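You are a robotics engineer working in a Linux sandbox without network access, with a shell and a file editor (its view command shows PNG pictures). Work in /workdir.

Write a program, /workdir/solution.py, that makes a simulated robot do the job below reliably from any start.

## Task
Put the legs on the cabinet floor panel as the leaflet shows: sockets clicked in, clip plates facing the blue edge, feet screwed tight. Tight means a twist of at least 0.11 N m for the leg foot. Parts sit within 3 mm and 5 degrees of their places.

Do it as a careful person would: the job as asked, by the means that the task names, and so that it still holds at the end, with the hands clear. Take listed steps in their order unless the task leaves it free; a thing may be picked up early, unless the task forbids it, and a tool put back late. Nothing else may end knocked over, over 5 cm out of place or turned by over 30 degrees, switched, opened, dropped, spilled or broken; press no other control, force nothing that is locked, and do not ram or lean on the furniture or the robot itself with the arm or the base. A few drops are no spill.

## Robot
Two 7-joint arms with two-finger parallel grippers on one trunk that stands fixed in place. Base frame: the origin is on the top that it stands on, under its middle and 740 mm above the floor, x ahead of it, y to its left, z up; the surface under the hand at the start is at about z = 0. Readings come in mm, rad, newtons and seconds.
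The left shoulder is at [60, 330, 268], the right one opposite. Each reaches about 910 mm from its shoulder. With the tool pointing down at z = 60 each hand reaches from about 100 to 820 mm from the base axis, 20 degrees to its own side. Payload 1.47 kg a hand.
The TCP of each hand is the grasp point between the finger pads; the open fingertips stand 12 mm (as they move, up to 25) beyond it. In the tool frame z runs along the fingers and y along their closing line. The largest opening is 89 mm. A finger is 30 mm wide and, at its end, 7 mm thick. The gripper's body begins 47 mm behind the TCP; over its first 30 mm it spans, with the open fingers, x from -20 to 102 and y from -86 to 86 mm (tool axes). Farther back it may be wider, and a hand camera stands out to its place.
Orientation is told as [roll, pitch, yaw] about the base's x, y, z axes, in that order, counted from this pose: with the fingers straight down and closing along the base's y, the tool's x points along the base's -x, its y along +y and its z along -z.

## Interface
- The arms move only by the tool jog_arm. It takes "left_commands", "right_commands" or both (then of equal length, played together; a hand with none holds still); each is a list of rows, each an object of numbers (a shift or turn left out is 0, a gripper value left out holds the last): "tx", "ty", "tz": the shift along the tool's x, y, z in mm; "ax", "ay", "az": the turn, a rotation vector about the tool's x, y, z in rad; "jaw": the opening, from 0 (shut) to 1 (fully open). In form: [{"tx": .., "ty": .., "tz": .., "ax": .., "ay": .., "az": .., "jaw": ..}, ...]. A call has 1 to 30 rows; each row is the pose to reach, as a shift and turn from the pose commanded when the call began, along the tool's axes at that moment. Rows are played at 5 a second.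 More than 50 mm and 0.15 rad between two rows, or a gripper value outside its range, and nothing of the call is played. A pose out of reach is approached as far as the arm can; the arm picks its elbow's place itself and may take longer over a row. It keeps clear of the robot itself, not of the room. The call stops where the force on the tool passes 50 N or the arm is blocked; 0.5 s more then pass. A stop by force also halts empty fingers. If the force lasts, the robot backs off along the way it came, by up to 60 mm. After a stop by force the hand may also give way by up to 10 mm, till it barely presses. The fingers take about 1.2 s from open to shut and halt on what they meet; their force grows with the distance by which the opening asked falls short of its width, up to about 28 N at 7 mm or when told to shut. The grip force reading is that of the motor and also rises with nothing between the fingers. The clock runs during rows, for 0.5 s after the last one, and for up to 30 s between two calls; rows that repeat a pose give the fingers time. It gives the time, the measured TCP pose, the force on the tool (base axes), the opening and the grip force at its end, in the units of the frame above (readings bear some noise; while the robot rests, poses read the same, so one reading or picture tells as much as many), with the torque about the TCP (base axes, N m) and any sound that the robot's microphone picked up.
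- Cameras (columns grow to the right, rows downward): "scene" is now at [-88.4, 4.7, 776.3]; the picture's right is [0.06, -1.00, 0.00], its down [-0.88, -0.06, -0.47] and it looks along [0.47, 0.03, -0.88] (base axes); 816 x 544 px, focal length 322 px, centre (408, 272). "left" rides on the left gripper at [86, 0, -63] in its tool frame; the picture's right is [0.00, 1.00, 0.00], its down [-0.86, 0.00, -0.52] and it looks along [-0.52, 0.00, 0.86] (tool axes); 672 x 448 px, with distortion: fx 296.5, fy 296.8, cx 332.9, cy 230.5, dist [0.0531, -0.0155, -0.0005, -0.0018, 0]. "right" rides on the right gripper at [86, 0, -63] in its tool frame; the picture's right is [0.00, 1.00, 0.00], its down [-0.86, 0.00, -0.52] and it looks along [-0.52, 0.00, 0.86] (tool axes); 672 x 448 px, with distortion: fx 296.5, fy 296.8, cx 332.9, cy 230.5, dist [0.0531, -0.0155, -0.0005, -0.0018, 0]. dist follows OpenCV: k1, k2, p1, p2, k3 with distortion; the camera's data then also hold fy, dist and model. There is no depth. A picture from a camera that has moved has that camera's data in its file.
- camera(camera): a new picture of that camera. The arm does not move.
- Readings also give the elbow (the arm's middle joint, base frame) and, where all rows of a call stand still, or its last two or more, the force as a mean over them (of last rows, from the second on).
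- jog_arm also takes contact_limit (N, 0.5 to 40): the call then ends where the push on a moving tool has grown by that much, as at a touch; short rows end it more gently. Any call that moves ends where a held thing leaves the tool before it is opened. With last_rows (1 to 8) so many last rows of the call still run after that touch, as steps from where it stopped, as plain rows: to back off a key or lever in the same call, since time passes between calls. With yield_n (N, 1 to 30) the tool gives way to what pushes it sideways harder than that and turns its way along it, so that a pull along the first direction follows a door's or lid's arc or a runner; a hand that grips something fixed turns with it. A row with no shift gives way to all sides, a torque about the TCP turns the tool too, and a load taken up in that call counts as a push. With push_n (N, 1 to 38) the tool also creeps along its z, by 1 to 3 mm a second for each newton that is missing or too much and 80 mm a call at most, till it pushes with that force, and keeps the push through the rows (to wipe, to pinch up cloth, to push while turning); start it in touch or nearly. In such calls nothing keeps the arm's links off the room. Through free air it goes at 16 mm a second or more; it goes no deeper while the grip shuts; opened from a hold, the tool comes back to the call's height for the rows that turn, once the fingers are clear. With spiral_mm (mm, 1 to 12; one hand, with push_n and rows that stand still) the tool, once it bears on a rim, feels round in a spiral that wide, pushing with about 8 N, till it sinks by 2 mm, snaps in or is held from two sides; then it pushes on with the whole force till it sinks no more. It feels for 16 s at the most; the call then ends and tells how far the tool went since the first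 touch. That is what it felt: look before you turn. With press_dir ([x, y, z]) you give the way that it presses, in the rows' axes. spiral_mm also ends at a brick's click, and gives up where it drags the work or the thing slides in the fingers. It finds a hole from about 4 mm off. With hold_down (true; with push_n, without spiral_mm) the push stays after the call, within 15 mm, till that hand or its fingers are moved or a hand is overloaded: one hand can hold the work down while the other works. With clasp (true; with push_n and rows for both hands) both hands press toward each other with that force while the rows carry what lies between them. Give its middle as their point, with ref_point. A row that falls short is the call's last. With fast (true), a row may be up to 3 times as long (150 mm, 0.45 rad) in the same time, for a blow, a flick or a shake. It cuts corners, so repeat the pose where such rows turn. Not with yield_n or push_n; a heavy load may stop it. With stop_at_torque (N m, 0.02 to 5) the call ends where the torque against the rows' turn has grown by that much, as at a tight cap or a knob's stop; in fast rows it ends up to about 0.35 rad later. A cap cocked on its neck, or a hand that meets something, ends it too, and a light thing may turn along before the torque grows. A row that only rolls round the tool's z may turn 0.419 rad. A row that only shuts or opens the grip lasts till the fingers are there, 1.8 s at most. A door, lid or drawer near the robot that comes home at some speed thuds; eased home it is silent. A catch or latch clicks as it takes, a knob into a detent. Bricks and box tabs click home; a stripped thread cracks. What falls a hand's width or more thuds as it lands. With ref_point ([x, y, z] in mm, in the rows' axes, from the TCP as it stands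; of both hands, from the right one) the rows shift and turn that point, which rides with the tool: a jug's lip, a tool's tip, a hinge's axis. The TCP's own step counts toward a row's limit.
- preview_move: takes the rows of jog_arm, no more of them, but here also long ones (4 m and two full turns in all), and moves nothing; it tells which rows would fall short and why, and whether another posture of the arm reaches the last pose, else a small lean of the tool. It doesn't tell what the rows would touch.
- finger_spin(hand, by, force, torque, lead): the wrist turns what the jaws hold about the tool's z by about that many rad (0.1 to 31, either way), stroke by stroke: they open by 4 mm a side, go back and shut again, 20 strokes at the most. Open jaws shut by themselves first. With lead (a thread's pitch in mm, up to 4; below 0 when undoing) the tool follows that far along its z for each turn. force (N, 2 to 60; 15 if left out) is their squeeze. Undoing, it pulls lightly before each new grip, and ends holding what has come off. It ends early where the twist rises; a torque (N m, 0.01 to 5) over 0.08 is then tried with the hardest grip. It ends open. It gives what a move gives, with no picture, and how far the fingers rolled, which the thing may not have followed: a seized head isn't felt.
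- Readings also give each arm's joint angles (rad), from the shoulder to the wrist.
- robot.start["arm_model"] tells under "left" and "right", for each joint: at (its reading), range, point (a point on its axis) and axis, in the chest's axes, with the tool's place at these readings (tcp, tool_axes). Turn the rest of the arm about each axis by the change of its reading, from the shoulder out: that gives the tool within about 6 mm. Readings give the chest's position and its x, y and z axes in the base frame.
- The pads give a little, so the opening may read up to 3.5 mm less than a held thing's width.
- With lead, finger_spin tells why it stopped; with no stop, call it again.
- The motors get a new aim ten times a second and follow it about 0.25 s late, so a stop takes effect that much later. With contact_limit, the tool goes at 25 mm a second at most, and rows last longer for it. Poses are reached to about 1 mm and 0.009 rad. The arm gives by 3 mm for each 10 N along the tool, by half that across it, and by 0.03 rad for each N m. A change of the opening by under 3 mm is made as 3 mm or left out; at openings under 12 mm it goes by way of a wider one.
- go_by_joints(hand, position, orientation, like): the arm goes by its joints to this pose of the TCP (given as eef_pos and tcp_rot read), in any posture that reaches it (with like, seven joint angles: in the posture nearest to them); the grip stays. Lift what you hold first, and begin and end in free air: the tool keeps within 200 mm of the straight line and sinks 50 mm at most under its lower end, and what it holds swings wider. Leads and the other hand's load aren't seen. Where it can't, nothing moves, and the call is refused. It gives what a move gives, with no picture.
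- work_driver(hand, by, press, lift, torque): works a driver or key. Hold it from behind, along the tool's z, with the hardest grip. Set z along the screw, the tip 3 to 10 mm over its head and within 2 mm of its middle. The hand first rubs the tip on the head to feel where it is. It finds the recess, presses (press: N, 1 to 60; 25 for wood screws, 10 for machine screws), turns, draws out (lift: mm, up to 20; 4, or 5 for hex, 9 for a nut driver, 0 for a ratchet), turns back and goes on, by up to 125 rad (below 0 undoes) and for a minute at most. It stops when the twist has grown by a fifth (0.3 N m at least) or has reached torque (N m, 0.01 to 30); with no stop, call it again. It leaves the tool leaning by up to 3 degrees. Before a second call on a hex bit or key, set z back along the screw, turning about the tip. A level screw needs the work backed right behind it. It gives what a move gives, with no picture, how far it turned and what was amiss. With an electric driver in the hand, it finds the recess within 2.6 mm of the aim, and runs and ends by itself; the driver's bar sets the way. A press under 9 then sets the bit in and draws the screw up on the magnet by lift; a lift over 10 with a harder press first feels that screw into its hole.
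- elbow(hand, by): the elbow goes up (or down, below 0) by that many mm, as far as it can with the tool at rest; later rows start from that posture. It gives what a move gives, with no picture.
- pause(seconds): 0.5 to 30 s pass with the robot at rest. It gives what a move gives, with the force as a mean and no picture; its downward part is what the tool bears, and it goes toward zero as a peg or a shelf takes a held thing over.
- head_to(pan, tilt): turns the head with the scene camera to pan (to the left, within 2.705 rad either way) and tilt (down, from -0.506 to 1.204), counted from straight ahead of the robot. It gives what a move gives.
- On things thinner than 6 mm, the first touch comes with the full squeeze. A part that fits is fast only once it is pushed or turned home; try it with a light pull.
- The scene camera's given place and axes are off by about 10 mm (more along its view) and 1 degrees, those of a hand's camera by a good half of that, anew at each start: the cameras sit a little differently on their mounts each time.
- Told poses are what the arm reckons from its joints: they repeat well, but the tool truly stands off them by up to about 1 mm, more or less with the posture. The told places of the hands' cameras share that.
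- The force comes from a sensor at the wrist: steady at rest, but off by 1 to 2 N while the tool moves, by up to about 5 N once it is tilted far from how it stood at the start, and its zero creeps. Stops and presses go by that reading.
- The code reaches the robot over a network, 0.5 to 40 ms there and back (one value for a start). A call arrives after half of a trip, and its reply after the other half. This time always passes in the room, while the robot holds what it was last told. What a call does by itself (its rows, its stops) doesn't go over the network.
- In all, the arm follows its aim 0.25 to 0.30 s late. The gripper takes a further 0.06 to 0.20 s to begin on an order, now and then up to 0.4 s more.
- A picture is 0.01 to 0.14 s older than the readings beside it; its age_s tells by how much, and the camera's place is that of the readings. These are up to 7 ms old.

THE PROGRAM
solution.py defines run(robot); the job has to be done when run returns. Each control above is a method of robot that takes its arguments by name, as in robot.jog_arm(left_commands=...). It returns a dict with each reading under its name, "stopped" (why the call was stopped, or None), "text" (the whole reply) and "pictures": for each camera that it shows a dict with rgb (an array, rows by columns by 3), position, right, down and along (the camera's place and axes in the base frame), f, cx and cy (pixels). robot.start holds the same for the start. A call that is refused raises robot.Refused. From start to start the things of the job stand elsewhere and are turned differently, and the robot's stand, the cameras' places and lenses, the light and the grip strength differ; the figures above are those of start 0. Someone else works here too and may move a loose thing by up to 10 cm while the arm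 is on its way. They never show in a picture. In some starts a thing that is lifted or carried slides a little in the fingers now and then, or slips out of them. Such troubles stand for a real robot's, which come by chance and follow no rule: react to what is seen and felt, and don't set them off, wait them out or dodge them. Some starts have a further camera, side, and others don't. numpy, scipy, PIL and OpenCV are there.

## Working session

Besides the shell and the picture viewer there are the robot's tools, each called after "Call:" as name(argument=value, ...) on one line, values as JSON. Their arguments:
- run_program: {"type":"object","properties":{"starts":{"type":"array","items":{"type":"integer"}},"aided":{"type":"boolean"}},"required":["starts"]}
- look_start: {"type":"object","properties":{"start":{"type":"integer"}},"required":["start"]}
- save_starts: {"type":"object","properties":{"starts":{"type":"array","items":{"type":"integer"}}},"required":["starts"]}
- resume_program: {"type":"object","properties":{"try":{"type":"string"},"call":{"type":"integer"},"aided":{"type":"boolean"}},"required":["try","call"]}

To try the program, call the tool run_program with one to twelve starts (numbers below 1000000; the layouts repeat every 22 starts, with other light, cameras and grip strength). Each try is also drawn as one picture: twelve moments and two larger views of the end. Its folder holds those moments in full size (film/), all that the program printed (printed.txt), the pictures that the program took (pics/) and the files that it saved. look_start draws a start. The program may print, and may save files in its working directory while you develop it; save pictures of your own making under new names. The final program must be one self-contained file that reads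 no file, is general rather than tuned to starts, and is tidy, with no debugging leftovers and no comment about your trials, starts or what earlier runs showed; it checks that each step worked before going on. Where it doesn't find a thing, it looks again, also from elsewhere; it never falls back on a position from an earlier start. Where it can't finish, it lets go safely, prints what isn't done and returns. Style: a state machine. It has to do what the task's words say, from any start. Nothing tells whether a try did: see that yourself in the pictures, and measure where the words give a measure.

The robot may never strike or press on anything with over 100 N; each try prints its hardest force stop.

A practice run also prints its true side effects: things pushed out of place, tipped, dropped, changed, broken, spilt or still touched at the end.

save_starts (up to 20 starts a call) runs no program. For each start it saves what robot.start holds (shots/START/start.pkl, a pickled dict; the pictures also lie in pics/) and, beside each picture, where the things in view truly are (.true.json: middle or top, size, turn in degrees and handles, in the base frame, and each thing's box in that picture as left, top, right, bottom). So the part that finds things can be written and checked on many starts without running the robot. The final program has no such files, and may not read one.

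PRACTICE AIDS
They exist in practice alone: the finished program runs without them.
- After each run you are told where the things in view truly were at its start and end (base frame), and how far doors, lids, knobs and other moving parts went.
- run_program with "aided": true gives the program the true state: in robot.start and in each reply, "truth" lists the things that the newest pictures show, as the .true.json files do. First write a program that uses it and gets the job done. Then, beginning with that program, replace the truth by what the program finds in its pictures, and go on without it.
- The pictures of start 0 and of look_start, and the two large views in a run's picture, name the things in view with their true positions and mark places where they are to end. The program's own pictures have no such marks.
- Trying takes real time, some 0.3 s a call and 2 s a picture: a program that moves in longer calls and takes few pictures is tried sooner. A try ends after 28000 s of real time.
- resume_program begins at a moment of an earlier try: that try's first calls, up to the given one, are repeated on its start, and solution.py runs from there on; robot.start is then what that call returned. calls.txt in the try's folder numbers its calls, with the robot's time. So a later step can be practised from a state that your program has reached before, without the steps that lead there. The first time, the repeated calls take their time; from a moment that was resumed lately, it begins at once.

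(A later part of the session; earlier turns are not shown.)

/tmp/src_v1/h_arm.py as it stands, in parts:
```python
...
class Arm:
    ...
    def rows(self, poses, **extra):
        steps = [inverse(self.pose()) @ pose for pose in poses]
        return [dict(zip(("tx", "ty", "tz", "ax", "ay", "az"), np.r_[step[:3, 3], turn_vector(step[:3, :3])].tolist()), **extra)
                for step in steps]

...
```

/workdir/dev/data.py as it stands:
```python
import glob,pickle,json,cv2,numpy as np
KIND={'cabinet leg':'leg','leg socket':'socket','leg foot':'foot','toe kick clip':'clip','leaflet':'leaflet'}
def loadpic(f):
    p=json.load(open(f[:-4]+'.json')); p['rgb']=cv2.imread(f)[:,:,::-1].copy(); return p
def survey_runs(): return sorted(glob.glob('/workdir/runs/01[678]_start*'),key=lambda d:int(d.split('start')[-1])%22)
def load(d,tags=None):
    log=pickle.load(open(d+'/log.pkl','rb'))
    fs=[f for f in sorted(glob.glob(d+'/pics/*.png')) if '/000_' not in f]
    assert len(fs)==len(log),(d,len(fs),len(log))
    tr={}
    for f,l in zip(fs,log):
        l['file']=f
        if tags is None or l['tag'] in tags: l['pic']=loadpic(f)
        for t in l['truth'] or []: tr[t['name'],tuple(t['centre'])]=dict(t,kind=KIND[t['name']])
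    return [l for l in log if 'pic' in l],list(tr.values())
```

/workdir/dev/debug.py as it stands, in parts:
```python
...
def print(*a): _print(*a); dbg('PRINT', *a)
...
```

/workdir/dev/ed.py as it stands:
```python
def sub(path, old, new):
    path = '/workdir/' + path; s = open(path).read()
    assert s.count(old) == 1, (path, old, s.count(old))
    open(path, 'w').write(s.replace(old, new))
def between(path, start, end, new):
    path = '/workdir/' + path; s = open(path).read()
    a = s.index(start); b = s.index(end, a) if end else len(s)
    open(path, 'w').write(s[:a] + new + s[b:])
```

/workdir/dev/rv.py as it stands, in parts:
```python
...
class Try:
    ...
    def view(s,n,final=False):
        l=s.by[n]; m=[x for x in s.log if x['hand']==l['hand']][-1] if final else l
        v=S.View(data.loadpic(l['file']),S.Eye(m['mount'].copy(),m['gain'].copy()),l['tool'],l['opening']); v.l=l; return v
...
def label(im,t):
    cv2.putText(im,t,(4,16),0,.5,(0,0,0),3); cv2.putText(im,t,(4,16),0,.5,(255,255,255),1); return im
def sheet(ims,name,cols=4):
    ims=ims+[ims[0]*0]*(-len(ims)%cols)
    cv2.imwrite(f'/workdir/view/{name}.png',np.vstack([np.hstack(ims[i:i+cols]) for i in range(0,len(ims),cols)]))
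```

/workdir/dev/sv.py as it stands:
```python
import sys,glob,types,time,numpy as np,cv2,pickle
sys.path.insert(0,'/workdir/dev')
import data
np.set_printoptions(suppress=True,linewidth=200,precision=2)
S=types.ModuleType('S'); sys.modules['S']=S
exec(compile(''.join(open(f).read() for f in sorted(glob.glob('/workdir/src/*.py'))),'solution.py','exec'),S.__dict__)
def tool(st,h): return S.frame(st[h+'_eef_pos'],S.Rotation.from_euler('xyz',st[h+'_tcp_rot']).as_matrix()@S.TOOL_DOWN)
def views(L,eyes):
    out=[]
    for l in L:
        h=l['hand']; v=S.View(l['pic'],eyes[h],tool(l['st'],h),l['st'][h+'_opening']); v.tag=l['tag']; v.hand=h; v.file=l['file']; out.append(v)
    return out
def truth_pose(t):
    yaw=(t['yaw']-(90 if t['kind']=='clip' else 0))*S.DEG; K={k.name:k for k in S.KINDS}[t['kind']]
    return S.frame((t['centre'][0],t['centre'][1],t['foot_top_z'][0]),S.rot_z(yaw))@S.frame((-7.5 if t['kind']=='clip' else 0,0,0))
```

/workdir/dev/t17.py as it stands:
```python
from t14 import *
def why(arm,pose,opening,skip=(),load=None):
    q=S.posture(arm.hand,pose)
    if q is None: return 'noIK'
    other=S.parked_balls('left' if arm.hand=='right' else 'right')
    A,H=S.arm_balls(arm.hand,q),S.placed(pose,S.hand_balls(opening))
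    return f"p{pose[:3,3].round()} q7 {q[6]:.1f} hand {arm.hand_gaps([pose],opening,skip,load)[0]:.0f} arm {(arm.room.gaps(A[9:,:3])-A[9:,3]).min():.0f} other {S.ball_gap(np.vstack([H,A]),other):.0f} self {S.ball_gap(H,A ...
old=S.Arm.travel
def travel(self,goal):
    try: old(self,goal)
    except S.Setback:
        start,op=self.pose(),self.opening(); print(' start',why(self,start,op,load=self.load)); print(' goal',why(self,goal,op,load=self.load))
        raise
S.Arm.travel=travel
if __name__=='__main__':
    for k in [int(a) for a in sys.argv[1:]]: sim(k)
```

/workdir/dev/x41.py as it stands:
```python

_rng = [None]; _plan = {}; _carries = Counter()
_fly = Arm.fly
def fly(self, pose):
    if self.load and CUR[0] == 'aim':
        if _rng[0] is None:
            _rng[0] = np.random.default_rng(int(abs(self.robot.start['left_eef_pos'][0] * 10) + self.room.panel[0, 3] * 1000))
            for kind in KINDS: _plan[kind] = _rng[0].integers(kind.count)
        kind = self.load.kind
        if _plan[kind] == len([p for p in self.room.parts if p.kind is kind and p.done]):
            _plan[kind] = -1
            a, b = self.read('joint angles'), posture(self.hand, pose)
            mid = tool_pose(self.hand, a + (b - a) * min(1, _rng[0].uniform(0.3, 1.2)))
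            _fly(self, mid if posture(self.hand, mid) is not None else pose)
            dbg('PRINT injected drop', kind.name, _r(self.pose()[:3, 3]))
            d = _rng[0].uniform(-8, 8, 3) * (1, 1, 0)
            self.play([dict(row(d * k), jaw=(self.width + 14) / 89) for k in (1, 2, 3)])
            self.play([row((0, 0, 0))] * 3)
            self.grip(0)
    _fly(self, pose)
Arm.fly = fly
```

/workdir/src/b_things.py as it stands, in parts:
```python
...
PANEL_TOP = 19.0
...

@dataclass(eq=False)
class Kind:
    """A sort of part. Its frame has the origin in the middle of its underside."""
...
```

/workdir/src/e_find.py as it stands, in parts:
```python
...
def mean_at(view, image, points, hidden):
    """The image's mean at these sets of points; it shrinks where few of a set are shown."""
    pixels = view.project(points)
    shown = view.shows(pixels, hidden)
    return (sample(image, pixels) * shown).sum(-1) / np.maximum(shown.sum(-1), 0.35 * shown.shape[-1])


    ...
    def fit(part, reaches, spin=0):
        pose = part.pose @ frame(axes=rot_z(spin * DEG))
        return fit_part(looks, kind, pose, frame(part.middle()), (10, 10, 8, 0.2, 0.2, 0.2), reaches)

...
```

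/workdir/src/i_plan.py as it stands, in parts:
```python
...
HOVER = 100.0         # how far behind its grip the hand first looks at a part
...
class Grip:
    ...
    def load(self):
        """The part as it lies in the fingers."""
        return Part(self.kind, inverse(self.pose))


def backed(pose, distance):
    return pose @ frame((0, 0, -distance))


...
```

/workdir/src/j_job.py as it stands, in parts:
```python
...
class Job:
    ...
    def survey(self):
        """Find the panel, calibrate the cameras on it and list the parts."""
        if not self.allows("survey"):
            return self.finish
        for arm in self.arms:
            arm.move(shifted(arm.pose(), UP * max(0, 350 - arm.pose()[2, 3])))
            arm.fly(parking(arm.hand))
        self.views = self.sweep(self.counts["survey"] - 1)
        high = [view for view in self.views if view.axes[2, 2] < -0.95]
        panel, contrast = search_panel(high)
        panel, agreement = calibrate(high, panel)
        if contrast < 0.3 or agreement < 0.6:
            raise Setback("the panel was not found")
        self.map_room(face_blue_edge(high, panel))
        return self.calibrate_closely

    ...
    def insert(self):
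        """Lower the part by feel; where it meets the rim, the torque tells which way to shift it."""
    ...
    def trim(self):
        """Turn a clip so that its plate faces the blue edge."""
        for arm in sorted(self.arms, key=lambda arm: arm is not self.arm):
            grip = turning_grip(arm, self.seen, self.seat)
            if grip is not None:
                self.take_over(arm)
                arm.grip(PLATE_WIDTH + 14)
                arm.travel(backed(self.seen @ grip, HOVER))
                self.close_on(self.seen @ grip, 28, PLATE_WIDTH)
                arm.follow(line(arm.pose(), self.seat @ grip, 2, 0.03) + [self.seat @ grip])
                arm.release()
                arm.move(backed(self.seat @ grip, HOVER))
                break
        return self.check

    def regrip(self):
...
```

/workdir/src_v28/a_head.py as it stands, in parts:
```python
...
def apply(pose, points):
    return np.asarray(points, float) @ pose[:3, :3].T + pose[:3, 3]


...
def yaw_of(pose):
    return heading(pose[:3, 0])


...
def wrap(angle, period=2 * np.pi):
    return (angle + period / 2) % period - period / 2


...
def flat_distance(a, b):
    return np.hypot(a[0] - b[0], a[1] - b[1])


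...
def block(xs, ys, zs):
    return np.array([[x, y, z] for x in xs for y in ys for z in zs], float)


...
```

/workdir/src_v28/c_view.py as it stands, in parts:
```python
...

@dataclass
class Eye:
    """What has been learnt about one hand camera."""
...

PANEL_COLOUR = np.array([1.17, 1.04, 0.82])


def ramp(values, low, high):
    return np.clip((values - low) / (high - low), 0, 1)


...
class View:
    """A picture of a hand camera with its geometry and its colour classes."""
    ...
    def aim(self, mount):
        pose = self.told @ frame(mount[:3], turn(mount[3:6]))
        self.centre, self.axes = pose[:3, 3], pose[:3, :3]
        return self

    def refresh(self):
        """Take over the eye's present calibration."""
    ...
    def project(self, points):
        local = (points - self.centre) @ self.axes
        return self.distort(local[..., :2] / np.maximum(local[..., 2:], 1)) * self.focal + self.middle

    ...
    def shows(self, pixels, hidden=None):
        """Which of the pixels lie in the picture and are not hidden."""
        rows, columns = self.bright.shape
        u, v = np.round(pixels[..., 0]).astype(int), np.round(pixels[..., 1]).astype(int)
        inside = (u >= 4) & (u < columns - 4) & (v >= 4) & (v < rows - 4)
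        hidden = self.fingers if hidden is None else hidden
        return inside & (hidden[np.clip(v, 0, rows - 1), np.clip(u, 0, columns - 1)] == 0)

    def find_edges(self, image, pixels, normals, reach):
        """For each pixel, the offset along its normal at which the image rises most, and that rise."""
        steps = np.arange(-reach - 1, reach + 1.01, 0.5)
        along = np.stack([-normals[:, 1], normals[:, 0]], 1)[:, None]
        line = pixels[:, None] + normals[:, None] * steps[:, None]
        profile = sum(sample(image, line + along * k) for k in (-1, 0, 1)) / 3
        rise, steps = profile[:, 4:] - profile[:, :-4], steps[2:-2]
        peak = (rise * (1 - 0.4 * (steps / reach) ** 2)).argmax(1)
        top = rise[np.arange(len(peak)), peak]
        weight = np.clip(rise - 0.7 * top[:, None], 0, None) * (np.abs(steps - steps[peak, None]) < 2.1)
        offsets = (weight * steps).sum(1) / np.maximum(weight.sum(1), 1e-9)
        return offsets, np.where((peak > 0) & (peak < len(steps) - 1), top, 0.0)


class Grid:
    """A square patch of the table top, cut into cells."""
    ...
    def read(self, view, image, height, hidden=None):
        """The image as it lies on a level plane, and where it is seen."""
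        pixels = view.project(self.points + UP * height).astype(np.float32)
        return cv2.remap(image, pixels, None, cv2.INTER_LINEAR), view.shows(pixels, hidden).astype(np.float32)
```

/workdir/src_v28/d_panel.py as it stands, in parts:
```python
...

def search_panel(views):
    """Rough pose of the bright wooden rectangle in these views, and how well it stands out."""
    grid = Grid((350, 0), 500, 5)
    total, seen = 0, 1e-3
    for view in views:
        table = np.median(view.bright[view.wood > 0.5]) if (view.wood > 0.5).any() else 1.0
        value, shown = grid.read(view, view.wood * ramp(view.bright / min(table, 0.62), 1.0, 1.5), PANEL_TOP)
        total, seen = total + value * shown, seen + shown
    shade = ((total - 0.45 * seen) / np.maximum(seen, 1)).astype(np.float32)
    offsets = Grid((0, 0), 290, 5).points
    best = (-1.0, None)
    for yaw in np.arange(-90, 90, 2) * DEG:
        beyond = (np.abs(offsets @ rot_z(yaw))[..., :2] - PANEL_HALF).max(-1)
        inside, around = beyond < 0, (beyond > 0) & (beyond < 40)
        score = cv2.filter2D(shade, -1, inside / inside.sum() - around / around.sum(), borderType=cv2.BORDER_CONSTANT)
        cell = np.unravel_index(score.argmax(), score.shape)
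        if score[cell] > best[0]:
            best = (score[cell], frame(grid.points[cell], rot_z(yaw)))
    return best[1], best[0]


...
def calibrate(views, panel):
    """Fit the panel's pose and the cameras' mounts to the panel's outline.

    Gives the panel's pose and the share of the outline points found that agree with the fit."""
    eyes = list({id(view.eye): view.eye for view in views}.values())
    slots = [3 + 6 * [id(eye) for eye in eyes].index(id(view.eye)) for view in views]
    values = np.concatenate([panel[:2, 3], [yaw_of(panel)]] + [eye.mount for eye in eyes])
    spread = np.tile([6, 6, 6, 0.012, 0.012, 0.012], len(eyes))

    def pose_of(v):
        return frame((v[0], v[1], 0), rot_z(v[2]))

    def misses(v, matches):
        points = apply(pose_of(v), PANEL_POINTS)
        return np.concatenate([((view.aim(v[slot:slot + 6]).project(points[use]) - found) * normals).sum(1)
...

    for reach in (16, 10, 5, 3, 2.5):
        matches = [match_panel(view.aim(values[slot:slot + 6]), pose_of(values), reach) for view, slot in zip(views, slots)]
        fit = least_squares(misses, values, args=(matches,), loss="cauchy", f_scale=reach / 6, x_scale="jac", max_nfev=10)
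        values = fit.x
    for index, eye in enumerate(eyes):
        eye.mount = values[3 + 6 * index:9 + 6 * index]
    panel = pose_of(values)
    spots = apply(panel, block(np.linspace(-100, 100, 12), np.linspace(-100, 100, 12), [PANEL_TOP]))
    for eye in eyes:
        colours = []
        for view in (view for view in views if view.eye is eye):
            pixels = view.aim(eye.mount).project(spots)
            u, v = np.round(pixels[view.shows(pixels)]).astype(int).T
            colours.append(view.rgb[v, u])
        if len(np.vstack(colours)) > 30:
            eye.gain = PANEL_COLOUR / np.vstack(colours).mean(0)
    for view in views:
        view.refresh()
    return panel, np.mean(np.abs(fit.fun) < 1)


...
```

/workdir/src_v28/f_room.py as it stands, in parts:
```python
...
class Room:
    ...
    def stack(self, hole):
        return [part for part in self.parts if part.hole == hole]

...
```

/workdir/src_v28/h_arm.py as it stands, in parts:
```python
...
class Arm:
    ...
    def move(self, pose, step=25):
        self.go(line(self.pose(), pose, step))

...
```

```bash
cd /workdir/dev; cat t54.py; (python3 t17.py 0 1 2 3 4 5 6 7 8 9 10 > a.txt 2>&1 &  python3 t17.py 11 12 13 14 15 16 17 18 19 20 21 > b.txt 2>&1; wait); cat a.txt b.txt | cut -c1-260
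```

```text
"""Planner test: a fallen part of each kind at a random place."""
from t14 import *
FALLS={S.SOCKET:S.tilts(107,180,107),S.LEG:S.tilts(90),S.CLIP:S.tilts(90)+[S.ON_SIDE]*2,S.FOOT:S.tilts(75,180)}
def trial(k,kind,seed):
    rng=np.random.default_rng(seed); P,lf,tb,T=W[k]; room=S.Room(P,lf,tb); room.parts=[S.Part(K[t['kind']],truth_pose(t)) for t in T if t['kind']!='leaflet']
    nfit=rng.integers(kind.count); order=rng.permutation(kind.count)
    for kk in S.KINDS[:S.KINDS.index(kind)+1]:
        for h in (range(kk.count) if kk is not kind else order[:nfit]):
            L=room.loose(kk); room.parts.remove(L[rng.integers(len(L))]); room.parts.append(S.Part(kk,S.seat_pose(room,kk,h),hole=int(h),done=True))
    room.parts.remove(room.loose(kind)[0])
    lie=FALLS[kind][rng.integers(len(FALLS[kind]))]
    while True:
        spot=S.apply(P,(rng.normal(-10,100),rng.normal(0,230),0)); spot[2]=room.level(spot)
        pose=kind.resting(S.rot_z(rng.uniform(0,6.28))@lie,spot); C=S.apply(pose,kind.corners)
        if room.gaps(C+S.UP*.5).min()>0 and room.beyond_rim(C).max()<0 and (room.level(C)==spot[2]).all(): break
    part=S.Part(kind,pose); room.parts.append(part)
    rb=Fake(); J=S.Job(rb); J.room=room
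    for a in J.arms: a.room=room
    out=[]; t0=time.time(); desc=f"{k} {kind.name} s{seed} at {S.apply(S.inverse(P),part.middle())[:2].round()} t{S.tilt_of(pose)/S.DEG:.0f}"
    for it in range(6):
        st=J.choose()
        if st.__name__!='pick': out.append('NO WAY'); break
        if S.stands(J.part.pose):
            out.append('ok' if all(S.stands(p.pose) for p in room.parts) else 'NO GRIP'); break
        arm,part,g=J.arm,J.part,J.grip
        try:
            arm.grip(g.opening); pose=part.pose@g.pose; arm.travel(S.backed(pose,S.HOVER)); arm.move(pose); arm.grip(g.width); room.parts.remove(part); arm.load=g.load(); arm.width=g.width; arm.go(S.lift_way(pose))
            rest=S.best_rest(arm,J.arms,J.openings); home=rest@g.pose; arm.travel(S.lift_way(home)[-1]); arm.load=None; t=S.tilt_of(rest)/S.DEG
            out.append(f"{arm.hand[0]} w{g.width:.0f} {g.lean/S.DEG:.0f}->{np.arcsin(-home[2,0])/S.DEG:.0f} room{g.room-(g.opening-g.width)/2:.0f} =>t{t:.0f} |")
            if t<25: rest=S.levelled(kind,rest)
            if kind is S.FOOT and 90<t<110: rest=kind.resting(S.rot_z(S.heading(rest[:3,2]))@S.rot_y(75*S.DEG),np.r_[rest[:2,3],room.level(rest[:3,3])])
            room.parts.append(S.Part(kind,rest))
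        except S.Setback as e: out.append(str(e)); break
    print(desc,' '.join(out),f'{time.time()-t0:.0f}s',flush=True); return J
if __name__=='__main__':
    a,b=map(int,sys.argv[1:3])
    for s in range(a,b): trial(s%22,S.KINDS[s%4],s)
0 lS0 lS2 rS1 lS~20w46 lS3 lL0 lL2 lL1 rL~20w38 rL3 rC[lrlr]1 lC[lrlr]0 lF<180>0 rF<180>1 rF~20w53 rF<180>3 lF~20w53 lF<180>2 finish rows 423 fl 40 21s 
1 rS1 rS3 rS0 lS2 lL0 lL2 rL1 rL~20w38 rL3 rC[lrlr]1(4/14) rC~20w48 rC[lrlr]0 rF<180>1 lF<180>0 lF<180>2 rF~20w53 rF<180>3 finish rows 426 fl 36 19s 
2 lS0 lS2 lS1 rS3 rL1 rL3 lL0 lL2 rC~0w11 rC[lrlr]1 lC~-20w48 lC[lrlr]0 lF<180>0 rF~20w53 rF<180>1 lF~20w53 lF<180>2 rF~20w53 rF<180>3 finish rows 421 fl 45 30s 
3 lS0 lS2 lS1 lS3 lL0 lL2 lL1 lL3 lC[lrlr]0 rC[lrlr]1 rF<180>1 rF<180>3 rF~20w53 rF<180>0 lF~20w53 lF<180>2 finish rows 401 fl 34 19s 
4 rS1 rS3 rS0 rS2 rL1 rL3 rL0 lL2 lC[lrlr]0 lC[lrlr]1 lF<180>0 lF<180>2 rF~20w53 rF<180>1 rF~20w53 rF<180>3 finish rows 411 fl 34 19s 
5 rS0 rS1 rS3 lS2 lL0/30 lL2 lL1 rL3 rC[-rl-]0/30 lC~20w48 lC[lrlr]1 lF<180>0 lF<180>2 rF<180>1 rF<180>3 finish rows 431 fl 33 21s 
6 rS1 rS3 rS0 lS2 lL0 lL2 lL1 rL3 rC~20w56 rC[lrlr]1 lC~30w48 lC[lrlr]0 lF<180>0 lF<180>2(2/14) lF<180>1 rF<180>3 finish rows 392 fl 36 17s 
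7 lS0 lS2 lS1 lS~20w46 lS3 lL0 lL2 rL1 rL3 lC[lrlr]0 rC~30w48 rC[lrlr]1 rF<180>1(4/14) rF<180>3 lF<180>0 rF~20w53 rF<180>2 finish rows 424 fl 38 21s 
8 lS0 lS2 lS1 rS~20w46 rS3 rL1 lL0 lL2 rL~20w38 rL3 lC[lrlr]0 rC~-20w48 rC[lrlr]1 rF<180>1 rF<180>3 lF~20w53 lF<180>0 rF~20w53 rF<180>2 finish rows 433 fl 45 26s 
9 lS0 lS2 rS1 rS~20w46 rS3 rL1 rL3 rL0 lL~20w38 lL2 lC[lrlr]0(2/7) lC[lrlr]1 lF<180>0 rF<180>1 lF~20w53 lF<180>2 rF~20w53 rF<180>3 finish rows 448 fl 40 32s 
10 lS0 rS1 rS3 lS~20w46 lS2 lL0 lL2 lL1 rL3 lC[lrlr]0 rC~20w56 rC[lrlr]1 rF<180>1 rF<180>3 lF<180>0 lF<180>2 finish rows 384 fl 38 16s 
11 lS0/30(2/14) lS2 lS1 rS~20w46 rS3 rL1 rL0/30 lL2 lL3 lC[lrlr]1 lC~40w48(2/7) lC[----]0/30 lF<180>2 lF<67>0/30 lF<180>1 lF~30w53 lF<165>3 finish rows 445 fl 37 35s 
12 lS0 lS2 rS1 lS~20w46 lS3 lL0 lL2 rL1 rL~20w38 rL3 rC[lrlr]1 lC[lrlr]0 rF<180>1 lF~20w53 lF<180>0 rF~-30w53 rF<180>3 lF~30w53 lF<180>2 finish rows 441 fl 46 34s 
13 rS0 rS1 rS2 rS3 rL0 rL1 rL~20w38 rL2 lL~20w38 lL3 rC[lrlr]0 lC~-20w48 lC[lrlr]1 rF<180>0 rF<180>1 rF<180>2 rF~20w53 rF<180>3 finish rows 439 fl 38 34s 
14 rS0 rS1 lS2 lS3 lL0/30 lL2 rL1 rL~20w38 rL3 rC[lrlr]1 lC[-rl-]0/30 lF<180>0 lF<180>2 lF<180>1 rF~20w53 rF<180>3 finish rows 401 fl 36 21s 
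15 rS1 rS3 rS0 rS2 rL1 lL0 lL2 rL~20w38 rL3 rC~0w11 rC[lrlr]1 lC~30w48 lC[lrlr]0 lF<180>0 lF<180>2 rF<180>1 rF~20w53 rF<180>3 finish rows 402 fl 38 21s 
16 rS0 rS1 lS2 lS~20w46 lS3 lL0/30 lL2 rL~20w38 rL1 lL~20w38 lL3 rC~0w11 rC[lrlr]1 lC~20w48 rC[-rl-]0/30 lF<180>0 lF<180>2 lF<180>1 rF~20w53 rF<180>3 finish rows 472 fl 46 30s 
17 lS0 rS1 rS3 lS~20w46 lS2 lL0 lL2 lL1 rL3 lC[lrlr]0 rC~20w48 rC[lrlr]1 rF<180>1 lF<180>0 rF~20w53 rF<180>3 lF~20w53 lF<180>2 finish rows 423 fl 42 25s 
18 lS0/30 lS2 rS~20w46 rS1 lS~20w46 lS3 lL0/30 lL2 lL1 rL~20w38 rL3 rC[lrlr]1 lC[l-l-]0/30 lF<165>0/30 lF<180>2 rF<180>1 rF~20w53 rF<180>3 finish rows 455 fl 43 36s 
19 lS0 lS2 lS1 rS~20w46 rS3 rL1 rL3 lL0 lL2 rC~20w56 rC[lrlr]1 lC~30w56 lC[lrlr]0 lF<180>0 lF<180>2 lF<180>1 rF<180>3 finish rows 397 fl 38 18s 
20 rS1 rS3 rS~20w46 rS0 lS~20w46 lS2 lL0 lL2 rL1 rL3 rC[lrlr]1 rC~20w48 rC[lrlr]0 rF<180>1 rF<180>3 rF<180>0 lF<180>2 finish rows 419 fl 35 24s 
21 lS0 lS2 rS1 rS3 rL1 rL3 rL0 lL2 lC[lrlr]0 rC~20w48 rC[lrlr]1 rF<180>1 rF<180>3 lF<180>0 lF~30w53 lF<180>2 finish rows 401 fl 36 17s 
```

```bash
cd /workdir; grep -l "panel was not found" runs/02*/printed.txt; cd dev; cat > t67.py <<'E'
from rv import *
import os
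for d in sorted(glob.glob('/workdir/runs/'+sys.argv[1])):
    if not os.path.exists(d+'/views.pkl'): continue
    try: T=Try(d.split('/')[-1])
    except AssertionError: continue
    L=[l for l in T.log if l['state']=='survey'][:10]; eyes={h:S.Eye() for h in S.HANDS}
    V=[S.View(data.loadpic(l['file']),eyes[l['hand']],l['tool'],l['opening']) for l in L]
    high=[v for v in V if v.axes[2,2]<-.95]; P,c=S.search_panel(high); P2,a=S.calibrate(high,P); P3=T.log[-1]['panel']
    print(d.split('/')[-1],round(float(c),2),round(float(a),2),(P[:2,3]-P3[:2,3]).round(1),(P2[:2,3]-P3[:2,3]).round(1),round(S.wrap(S.yaw_of(P)-S.yaw_of(P3),np.pi)/S.DEG,1),flush=True)
E
python3 t67.py '026_*'
```

```text
runs/026_start100/printed.txt
026_start100 0.35 0.53 [159.8 369.8] [168.1 369.8] -89.9
026_start101 0.73 0.99 [-1.5  5.8] [0.2 0.4] 1.0
026_start102 0.8 1.0 [-5.   5.1] [-0.6  0.2] 0.0
026_start103 0.78 0.98 [ 0.7 -0. ] [ 0.6 -1. ] 0.0
026_start104 0.43 1.0 [-4.3  0.4] [-0.4  0.1] 0.0
026_start105 0.76 1.0 [-5.   4.3] [-0.1  0.6] -0.0
026_start106 0.86 0.99 [0.1 4.3] [-0.4  0.1] -0.0
026_start11 0.79 1.0 [0.2 5.3] [0.1 0.6] -0.0
```

```bash
cd /workdir/dev; cat > t68.py <<'E'
from rv import *
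T=Try(sys.argv[1]); L=[l for l in T.log if l['state']=='survey'][:10]; eyes={h:S.Eye() for h in S.HANDS}
V=[S.View(data.loadpic(l['file']),eyes[l['hand']],l['tool'],l['opening']) for l in L]
high=[v for v in V if v.axes[2,2]<-.95]; ims=[]
for v in high:
    table=np.median(v.bright[v.wood>.5]); val=v.wood*S.ramp(v.bright/min(table,.62),1,1.5)
    ims.append(label(cv2.resize(v.rgb[...,::-1],(420,280)),f'{table:.2f}'))
for v in high:
    table=np.median(v.bright[v.wood>.5]); val=v.wood*S.ramp(v.bright/min(table,.62),1,1.5)
    ims.append(cv2.resize(np.stack([v.wood*120,val*255,val*255],-1).astype(np.uint8),(420,280)))
sheet(ims,'a',4)
E
python3 t68.py 026_start100
```

```text
(no output)
```

View /workdir/view/a.png

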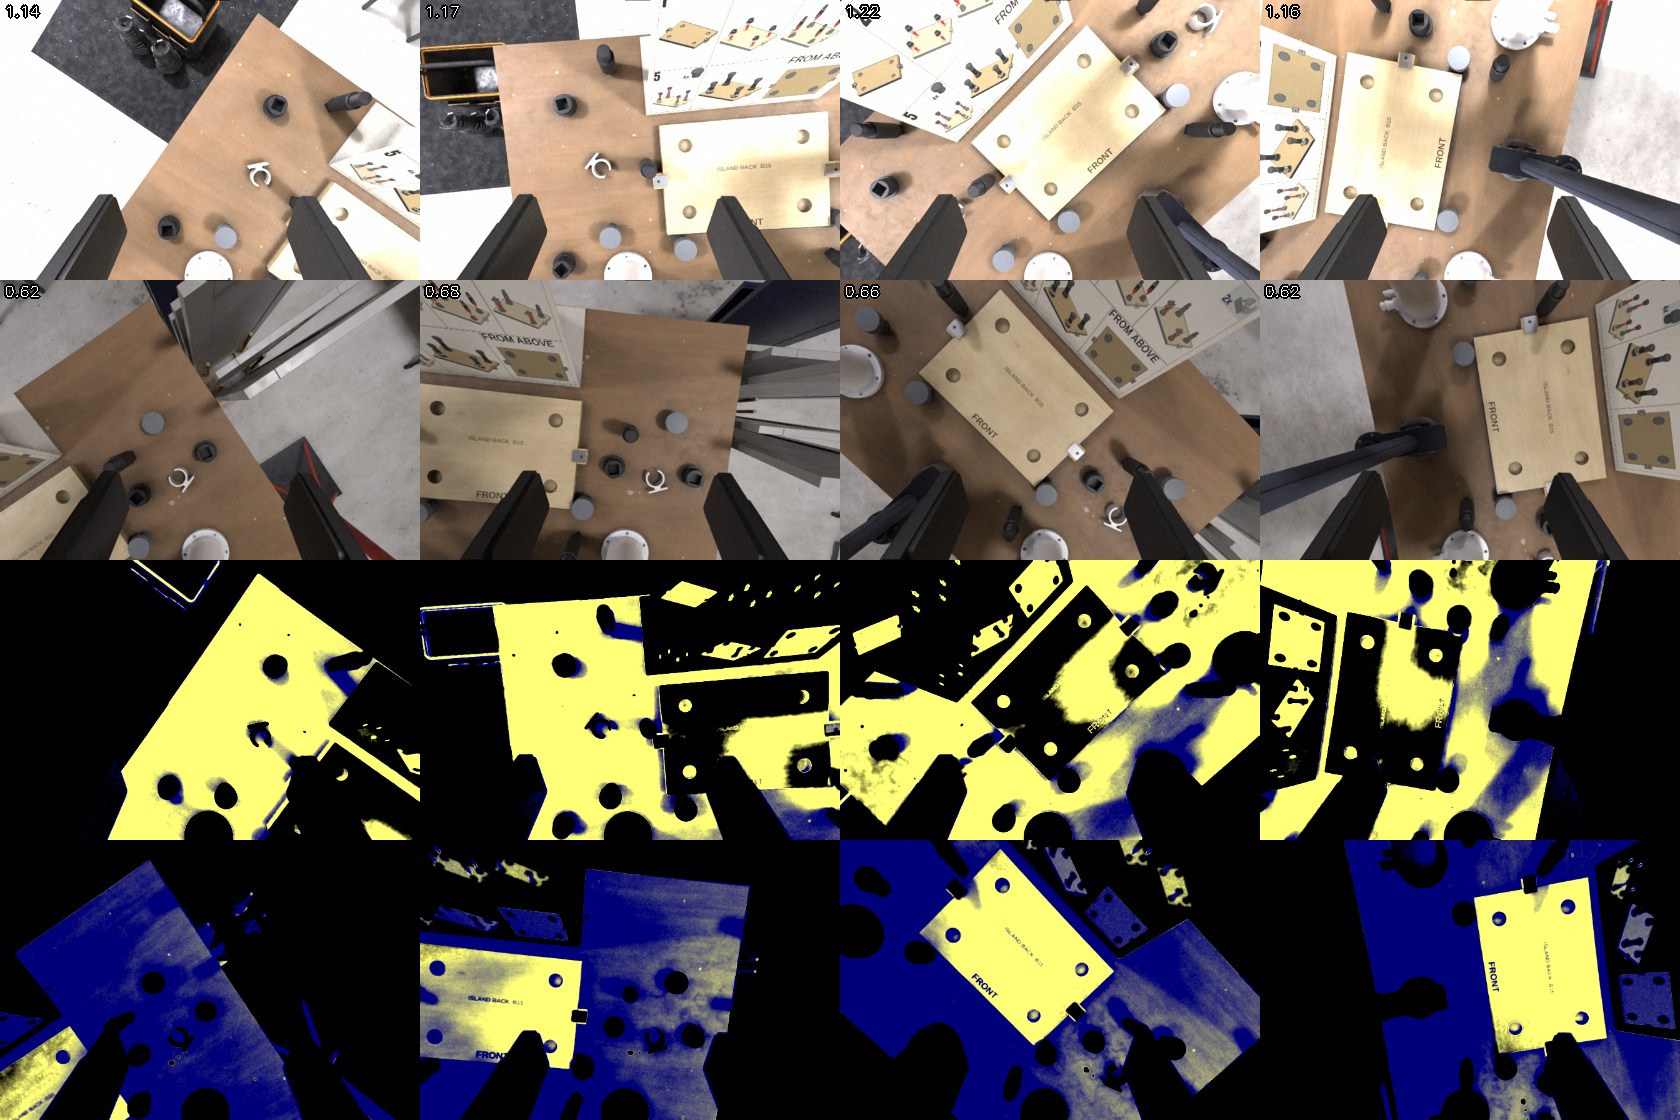

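```bash
cd /workdir/dev; cat > t69.py <<'E'
from rv import *
import os
seen=set(); rows=[]
for d in sorted(glob.glob('/workdir/runs/0[12]*'))[::-1]:
    tag=d.split('/')[-1]; st=tag.split('start')[1]
    if st in seen or not os.path.exists(d+'/views.pkl'): continue
    try: T=Try(tag)
    except Exception: continue
    L=[l for l in T.log if l.get('state')=='survey'][:10]
    if len(L)<10 or T.log[-1]['panel'] is None: continue
    seen.add(st); P=T.log[-1]['panel']
    for h in S.HANDS:
        pc,tc=[],[]
        for l in L:
            if l['hand']!=h: continue
            v=T.view(l['n'],True)
            if v.axes[2,2]>-.95: continue
            for pts,out in ((S.block(np.linspace(-100,100,12),np.linspace(-100,100,12),[19]),pc),(S.block(np.linspace(-100,100,12),np.r_[np.linspace(-400,-250,8),np.linspace(250,400,8)],[0]),tc)):
                px=v.project(S.apply(P,pts)); u,w=np.round(px[v.shows(px)]).astype(int).T; out.append(v.rgb[w,u])
        pc,tc=np.vstack(pc),np.vstack(tc); rows.append((tag,h[0],np.median(pc,0),np.median(tc,0),(pc[:,0]>=253).mean()))
rows.sort(key=lambda r:r[2].mean())
print(len(rows))
for r in rows[:6]+rows[len(rows)//2:len(rows)//2+2]+rows[-10:]: print(r[0],r[1],r[2],r[3],round(r[4],2),(r[3]/r[2]).round(2))
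R=np.array([r[3]/r[2] for r in rows]); print(R.mean(0),R.std(0),R.min(0),R.max(0))
C=np.array([r[3]/r[3].mean() for r in rows]); print(C.mean(0),C.std(0),C.min(0),C.max(0))
pickle.dump([r[0] for r in rows],open('tags.pkl','wb'))
E
python3 t69.py
```

```text
44
027_start2 l [141. 117.  83.] [110.  84.  61.] 0.0 [0.78 0.72 0.73]
028_start7 l [131. 120.  94.] [74. 62. 48.] 0.0 [0.56 0.52 0.51]
028_start12 l [153. 132.  97.] [103.  80.  59.] 0.0 [0.67 0.61 0.61]
028_start7 r [147. 134. 107.] [89. 73. 58.] 0.0 [0.61 0.54 0.54]
028_start15 l [148. 137. 109.] [94. 79. 62.] 0.0 [0.64 0.58 0.57]
027_start4 l [155. 135. 105.] [98. 77. 61.] 0.0 [0.63 0.57 0.58]
028_start15 r [170. 152. 123.] [102.  82.  63.] 0.0 [0.6  0.54 0.51]
027_start1 r [177. 153. 118.] [112.  87.  67.] 0.0 [0.63 0.57 0.57]
025_start3 l [177. 164. 134.] [99. 82. 64.] 0.0 [0.56 0.5  0.48]
026_start106 r [186. 165. 128.] [127.  101.5  78. ] 0.0 [0.68 0.62 0.61]
026_start105 l [191. 167. 128.] [104.  81.  62.] 0.0 [0.54 0.49 0.48]
026_start101 l [194.  166.  133.5] [80.  60.5 46. ] 0.0 [0.41 0.36 0.34]
027_start0 r [191. 170. 139.] [127. 102.  83.] 0.0 [0.66 0.6  0.6 ]
026_start101 r [190. 171. 142.] [109.5  89.   72. ] 0.0 [0.58 0.52 0.51]
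028_start9 r [214. 180. 133.] [144.  110.   79.5] 0.0 [0.67 0.61 0.6 ]
027_start6 r [223. 174. 130.] [141. 100.  74.] 0.0 [0.63 0.57 0.57]
025_start3 r [201. 187. 155.] [127. 106.  84.] 0.0 [0.63 0.57 0.54]
026_start100 l [254. 252. 211.] [211.5 174.  141.5] 0.64 [0.83 0.69 0.67]
[0.63 0.57 0.56] [0.08 0.07 0.07] [0.41 0.36 0.34] [0.83 0.75 0.76]
[1.24 0.99 0.77] [0.04 0.01 0.03] [1.14 0.95 0.7 ] [1.34 1.02 0.86]
```

```bash
cd /workdir/dev; cat > t70.py <<'E'
from sv import *
rows=[]; seen=set()
for f in sorted(glob.glob('/workdir/shots/*/pics/000_*.png'))+sorted(glob.glob('/workdir/runs/*/pics/000_*.png')):
    cam=f.split('_')[-1][:-4]; st=f.split('/')[3].split('start')[-1]
    if (st,cam) in seen or cam=='side': continue
    seen.add((st,cam)); im=cv2.imread(f)[...,::-1].astype(float); b=im.mean(2); w=(im[...,0]-im[...,2])/np.maximum(b,50)
    rows.append((np.median(b[w>.2]).round(),(im[...,0]>=253).mean().round(2),st,cam))
rows.sort(); print(len(rows)); print([tuple(map(str,r)) for r in rows[:6]]); print([tuple(map(str,r)) for r in sorted(rows,key=lambda r:-r[1])[:14]])
E
python3 t70.py
```

```text
195
[('64.0', '0.0', '106', 'scene'), ('67.0', '0.0', '29', 'scene'), ('67.0', '0.0', '49', 'right'), ('69.0', '0.0', '15', 'scene'), ('69.0', '0.0', '7', 'scene'), ('71.0', '0.0', '28', 'scene')]
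[('178.0', '0.42', '100', 'left'), ('142.0', '0.05', '46', 'scene'), ('124.0', '0.03', '105', 'left'), ('131.0', '0.03', '16', 'right'), ('107.0', '0.02', '33', 'scene'), ('122.0', '0.02', '6', 'right'), ('123.0', '0.02', '58', 'left'), ('132.0', '0.02', '31', 'left'), ('89.0', '0.01', '32', 'scene'), ('92.0', '0.01', '11', 'scene'), ('95.0', '0.01', '58', 'scene'), ('111.0', '0.01', '16', 'scene'), ('117.0', '0.01', '10', 'scene'), ('117.0', '0.01', '38', 'left')]
```

```bash
cd /workdir; python3 - <<'E'
import sys; sys.path.insert(0,'dev')
from ed import *
sub('src/c_view.py','''@dataclass
class Eye:''','''@dataclass(eq=False)
class Eye:''')
sub('src/c_view.py','''PANEL_COLOUR = np.array([1.17, 1.04, 0.82])
''','''PANEL_COLOUR = np.array([1.17, 1.04, 0.82])
TABLE_COLOUR = np.array([0.78, 0.62, 0.48])
''')
sub('src/c_view.py','''    def find_edges(self''','''    def colours(self, points):
        """The raw colours at those of the points that are shown."""
        pixels = self.project(points)
        u, v = np.round(pixels[self.shows(pixels)]).astype(int).T
        return self.rgb[v, u].astype(float)

    def find_edges(self''')
between('src/d_panel.py','def search_panel(views):','    shade = (','''def balance(views, spots, colour):
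    """Set each camera's gain so that the wood on these spots comes out in this colour."""
    for eye in {view.eye for view in views}:
        colours = np.vstack([view.aim(eye.mount).colours(spots) for view in views if view.eye is eye])
        wood = colours[colours[:, 0] > 1.12 * colours[:, 2] + 3]
        if len(wood) > 30:
            eye.gain = colour / np.median(wood, 0)
    for view in views:
        view.refresh()


def search_panel(views):
    """Rough pose of the bright wooden rectangle in these views, and how well it stands out."""
    balance(views, block(np.arange(100, 450, 10), np.arange(-500, 501, 10), [0]), TABLE_COLOUR)
    grid = Grid((350, 0), 500, 5)
    total, seen = 0, 1e-3
    for view in views:
        pale_wood = ramp(view.warm / np.maximum(view.bright, 0.34), 0.08, 0.2) * ramp(view.bright, 0.62, 0.88)
        value, shown = grid.read(view, pale_wood, PANEL_TOP)
        total, seen = total + value * shown, seen + shown
''')
sub('src/d_panel.py','''    eyes = list({id(view.eye): view.eye for view in views}.values())
    slots = [3 + 6 * [id(eye) for eye in eyes].index(id(view.eye)) for view in views]
''','''    eyes = list(dict.fromkeys(view.eye for view in views))
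    slots = [3 + 6 * eyes.index(view.eye) for view in views]
''')
between('src/d_panel.py','    spots = apply(panel, block(np.linspace(-100, 100, 12)','    return panel, np.mean(np.abs(fit.fun) < 1)','''    balance(views, apply(panel, block(np.linspace(-100, 100, 12), np.linspace(-100, 100, 12), [PANEL_TOP])), PANEL_COLOUR)
''')
E
sed -n 1,32p src/d_panel.py; cd dev; cat > t67.py <<'E'
from rv import *
tags=sorted(set(pickle.load(open('tags.pkl','rb'))))[int(sys.argv[1])::2]
for tag in tags:
    T=Try(tag); L=[l for l in T.log if l['state']=='survey'][:10]; line=tag.ljust(13); P3=T.log[-1]['panel']; pics=[data.loadpic(l['file']) for l in L]
    for ex in eval(sys.argv[2]):
        eyes={h:S.Eye() for h in S.HANDS}
        V=[S.View(dict(p,rgb=np.clip(p['rgb']*ex,0,255).astype(np.uint8)),eyes[l['hand']],l['tool'],l['opening']) for l,p in zip(L,pics)]
        high=[v for v in V if v.axes[2,2]<-.95]; P,c=S.search_panel(high); P2,a=S.calibrate(high,P)
        g=[(eyes[h].gain*ex/[l for l in T.log if l['hand']==h][-1]['gain']).round(2) for h in S.HANDS]
        line+=f' | c{c:.2f} a{a:.2f} {S.flat_distance(P[:,3],P3[:,3]):.0f}/{S.flat_distance(P2[:,3],P3[:,3]):.1f}'+(f' {g[0]}{g[1]}' if ex==1 else '')
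    print(line,flush=True)
E
(python3 t67.py 0 1.,1.6,.45 > a.txt & python3 t67.py 1 1.,1.6,.45 > b.txt; wait); cat a.txt b.txt
```

```text
# ----------------------------------------------------------------------------------- the panel

def balance(views, spots, colour):
    """Set each camera's gain so that the wood on these spots comes out in this colour."""
    for eye in {view.eye for view in views}:
        colours = np.vstack([view.aim(eye.mount).colours(spots) for view in views if view.eye is eye])
        wood = colours[colours[:, 0] > 1.12 * colours[:, 2] + 3]
        if len(wood) > 30:
            eye.gain = colour / np.median(wood, 0)
    for view in views:
        view.refresh()


def search_panel(views):
    """Rough pose of the bright wooden rectangle in these views, and how well it stands out."""
    balance(views, block(np.arange(100, 450, 10), np.arange(-500, 501, 10), [0]), TABLE_COLOUR)
    grid = Grid((350, 0), 500, 5)
    total, seen = 0, 1e-3
    for view in views:
        pale_wood = ramp(view.warm / np.maximum(view.bright, 0.34), 0.08, 0.2) * ramp(view.bright, 0.62, 0.88)
        value, shown = grid.read(view, pale_wood, PANEL_TOP)
        total, seen = total + value * shown, seen + shown
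    shade = ((total - 0.45 * seen) / np.maximum(seen, 1)).astype(np.float32)
    offsets = Grid((0, 0), 290, 5).points
    best = (-1.0, None)
    for yaw in np.arange(-90, 90, 2) * DEG:
        beyond = (np.abs(offsets @ rot_z(yaw))[..., :2] - PANEL_HALF).max(-1)
        inside, around = beyond < 0, (beyond > 0) & (beyond < 40)
        score = cv2.filter2D(shade, -1, inside / inside.sum() - around / around.sum(), borderType=cv2.BORDER_CONSTANT)
        cell = np.unravel_index(score.argmax(), score.shape)
        if score[cell] > best[0]:
            best = (score[cell], frame(grid.points[cell], rot_z(yaw)))
025_start3    | c0.81 a0.99 4/0.8 [0.99 0.99 0.99][1.04 1.04 1.04] | c0.49 a0.99 4/0.9 | c0.80 a0.99 4/0.8
026_start101  | c0.72 a0.99 2/0.5 [1.02 1.02 1.02][0.99 0.99 1.  ] | c0.41 a0.99 6/0.4 | c0.71 a0.99 2/0.5
026_start103  | c0.73 a0.98 1/1.1 [0.93 0.92 0.93][0.98 0.99 1.  ] | c0.69 a0.98 1/1.2 | c0.72 a0.98 1/1.1
026_start105  | c0.65 a1.00 7/0.6 [0.93 0.93 0.95][1.01 1.01 1.02] | c0.55 a1.00 7/0.7 | c0.68 a1.00 7/0.6
027_start0    | c0.74 a1.00 5/0.2 [1.03 1.03 1.04][0.99 0.99 1.  ] | c0.65 a1.00 5/0.3 | c0.75 a1.00 5/0.2
027_start2    | c0.61 a0.95 5/0.3 [1.04 1.04 1.05][0.98 0.98 0.99] | c0.54 a0.95 5/0.3 | c0.61 a0.95 5/0.3
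027_start5    | c0.83 a0.99 5/0.2 [1.05 1.05 1.07][0.99 0.99 0.99] | c0.78 a0.99 5/0.2 | c0.83 a0.99 5/0.2
028_start10   | c0.75 a1.00 0/0.9 [0.99 0.99 1.  ][1.01 1.02 1.03] | c0.58 a1.00 5/0.8 | c0.75 a1.00 0/0.9
028_start12   | c0.77 a1.00 7/0.6 [1.01 1.01 1.02][1.   1.   1.02] | c0.77 a1.00 7/0.6 | c0.77 a1.00 7/0.6
028_start15   | c0.79 a0.99 10/0.6 [0.98 0.98 0.98][1.04 1.05 1.05] | c0.77 a0.99 5/0.6 | c0.80 a0.99 10/0.6
028_start8    | c0.70 a1.00 7/0.1 [1.02 1.02 1.03][1.01 1.01 1.02] | c0.67 a1.00 7/0.1 | c0.68 a1.00 7/0.1
026_start100  | c0.56 a0.97 0/0.3 [0.99 1.05 1.13][0.94 0.95 0.96] | c0.44 a0.89 5/0.5 | c0.55 a0.96 5/0.3
026_start102  | c0.68 a1.00 7/0.6 [0.97 0.97 0.97][0.98 0.98 0.99] | c0.68 a1.00 7/0.6 | c0.68 a1.00 7/0.6
026_start104  | c0.73 a1.00 4/0.4 [1.   1.   1.02][0.99 0.99 1.  ] | c0.73 a1.00 4/0.4 | c0.74 a1.00 4/0.4
026_start106  | c0.71 a0.99 4/0.4 [0.98 0.98 0.98][1.   1.   1.01] | c0.67 a0.99 4/0.5 | c0.71 a0.99 4/0.4
027_start1    | c0.75 a1.00 1/0.8 [0.98 0.98 0.98][0.98 0.98 0.99] | c0.70 a1.00 1/0.8 | c0.76 a1.00 1/0.8
027_start4    | c0.78 a1.00 1/0.3 [0.98 0.98 0.99][1.   1.01 1.01] | c0.76 a1.00 1/0.3 | c0.80 a1.00 1/0.3
027_start6    | c0.67 a0.97 1/0.1 [0.99 0.98 0.98][0.98 0.98 0.99] | c0.24 a0.98 6/0.2 | c0.68 a0.97 1/0.1
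028_start11   | c0.75 a1.00 5/0.4 [1.02 1.02 1.03][1.   0.99 1.  ] | c0.75 a1.00 5/0.4 | c0.76 a1.00 5/0.4
028_start14   | c0.68 a1.00 8/1.4 [0.96 0.96 0.97][0.99 1.   1.  ] | c0.65 a1.00 5/1.4 | c0.68 a1.00 8/1.4
028_start7    | c0.81 a0.99 5/0.7 [0.99 0.99 1.  ][1.01 1.01 1.  ] | c0.81 a0.99 5/0.7 | c0.80 a0.99 5/0.7
028_start9    | c0.58 a1.00 1/0.2 [0.98 0.97 0.97][0.94 0.94 0.95] | c0.16 a1.00 5/0.3 | c0.57 a1.00 1/0.2
```

```bash
cd /workdir; python3 - <<'E'
import sys; sys.path.insert(0,'dev')
from ed import *
sub('src/j_job.py','if contrast < 0.3 or agreement < 0.6:','if contrast < 0.12 or agreement < 0.75:')
E
cd dev; cat > t71.py <<'E'
from rv import *
T=Try('026_start100'); L=[l for l in T.log if l['state'] in('survey','calibrate_closely')][10:]; P=T.log[-1]['panel']
last={h:[l for l in T.log if l['hand']==h][-1] for h in S.HANDS}; eyes={h:S.Eye(last[h]['mount'],last[h]['gain']) for h in S.HANDS}
V=[S.View(data.loadpic(l['file']),eyes[l['hand']],l['tool'],l['opening']) for l in L]
spots=S.apply(P,S.block(np.linspace(-100,100,12),np.linspace(-100,100,12),[19]))
def share(): return np.array([S.mean_at(v,v.wood,spots,v.fingers) for v in V if v.eye is eyes['left'] and v.shows(v.project(spots)).mean()>.4]).round(2)
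print(eyes['left'].gain*255,share()); S.balance(V,spots,S.PANEL_COLOUR); print(eyes['left'].gain*255,share())
E
python3 t71.py; cat ../runs/026_start100/printed.txt
```

```text
[1.19 1.1  1.  ] [0.81 0.88 0.66 0.88 0.94 0.64 0.59]
[1.18 1.12 1.09] [0.59 0.65 0.51 0.71 0.75 0.39 0.38]
Setback: the panel was not found
All parts are fitted.
```

```bash
cd /workdir; python3 - <<'E'
import sys; sys.path.insert(0,'dev')
from ed import *
sub('src/d_panel.py','''        wood = colours[colours[:, 0] > 1.12 * colours[:, 2] + 3]
        if len(wood) > 30:
            eye.gain = colour / np.median(wood, 0)
''','''        if len(colours) > 30:
            eye.gain = colour / np.median(colours + 0.5, 0)
''')
sub('src/d_panel.py','so that the wood on these spots comes out in this colour','so that most of these spots come out in this colour')
sub('src/j_job.py','''                arm.move(backed(self.seat @ grip, HOVER))
                break
        return self.check
''','''                arm.move(backed(self.seat @ grip, HOVER))
                return self.check
        return self.regrip
''')
E
cd dev; python3 t71.py; (python3 t67.py 0 1.,1.6 > a.txt & python3 t67.py 1 1.,1.6 > b.txt; wait); cat a.txt b.txt | sed 's/\[.*\]//' | paste - -
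```

```text
[1.19 1.1  1.  ] [0.81 0.88 0.66 0.88 0.94 0.64 0.59]
[1.17 1.05 1.  ] [0.78 0.86 0.64 0.86 0.92 0.6  0.56]
025_start3    | c0.78 a0.99 4/0.8  | c0.56 a0.99 4/0.9	026_start101  | c0.71 a0.99 2/0.5  | c0.46 a0.99 6/0.4
026_start103  | c0.71 a0.98 1/1.1  | c0.69 a0.98 1/1.2	026_start105  | c0.65 a1.00 7/0.6  | c0.55 a1.00 7/0.7
027_start0    | c0.72 a1.00 5/0.2  | c0.63 a1.00 5/0.3	027_start2    | c0.59 a0.95 5/0.3  | c0.54 a0.95 5/0.3
027_start5    | c0.82 a0.99 5/0.2  | c0.79 a0.99 5/0.2	028_start10   | c0.75 a1.00 0/0.9  | c0.57 a1.00 5/0.8
028_start12   | c0.75 a1.00 7/0.6  | c0.75 a1.00 7/0.6	028_start15   | c0.77 a0.99 10/0.6  | c0.76 a0.99 10/0.6
028_start8    | c0.67 a1.00 7/0.1  | c0.65 a1.00 7/0.1	026_start100  | c0.56 a0.96 0/0.3  | c0.39 a0.90 5/0.6
026_start102  | c0.66 a1.00 7/0.6  | c0.66 a1.00 7/0.6	026_start104  | c0.74 a1.00 4/0.4  | c0.72 a1.00 4/0.4
026_start106  | c0.70 a0.99 4/0.4  | c0.66 a0.99 4/0.5	027_start1    | c0.75 a1.00 1/0.8  | c0.69 a1.00 1/0.8
027_start4    | c0.75 a1.00 1/0.3  | c0.74 a1.00 1/0.3	027_start6    | c0.66 a0.97 1/0.1  | c0.25 a0.98 6/0.2
028_start11   | c0.73 a1.00 5/0.4  | c0.73 a1.00 5/0.4	028_start14   | c0.67 a1.00 5/1.4  | c0.65 a1.00 5/1.4
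028_start7    | c0.79 a0.99 5/0.7  | c0.79 a0.99 5/0.7	028_start9    | c0.58 a1.00 1/0.2  | c0.16 a1.00 5/0.3
```

```bash
cd /workdir; cat dev/mk.sh; dev/mk.sh x41.py
```

```text
#!/bin/sh
cd /workdir; cat src/*.py dev/debug.py dev/$1 > solution.py; python3 -m py_compile solution.py
```

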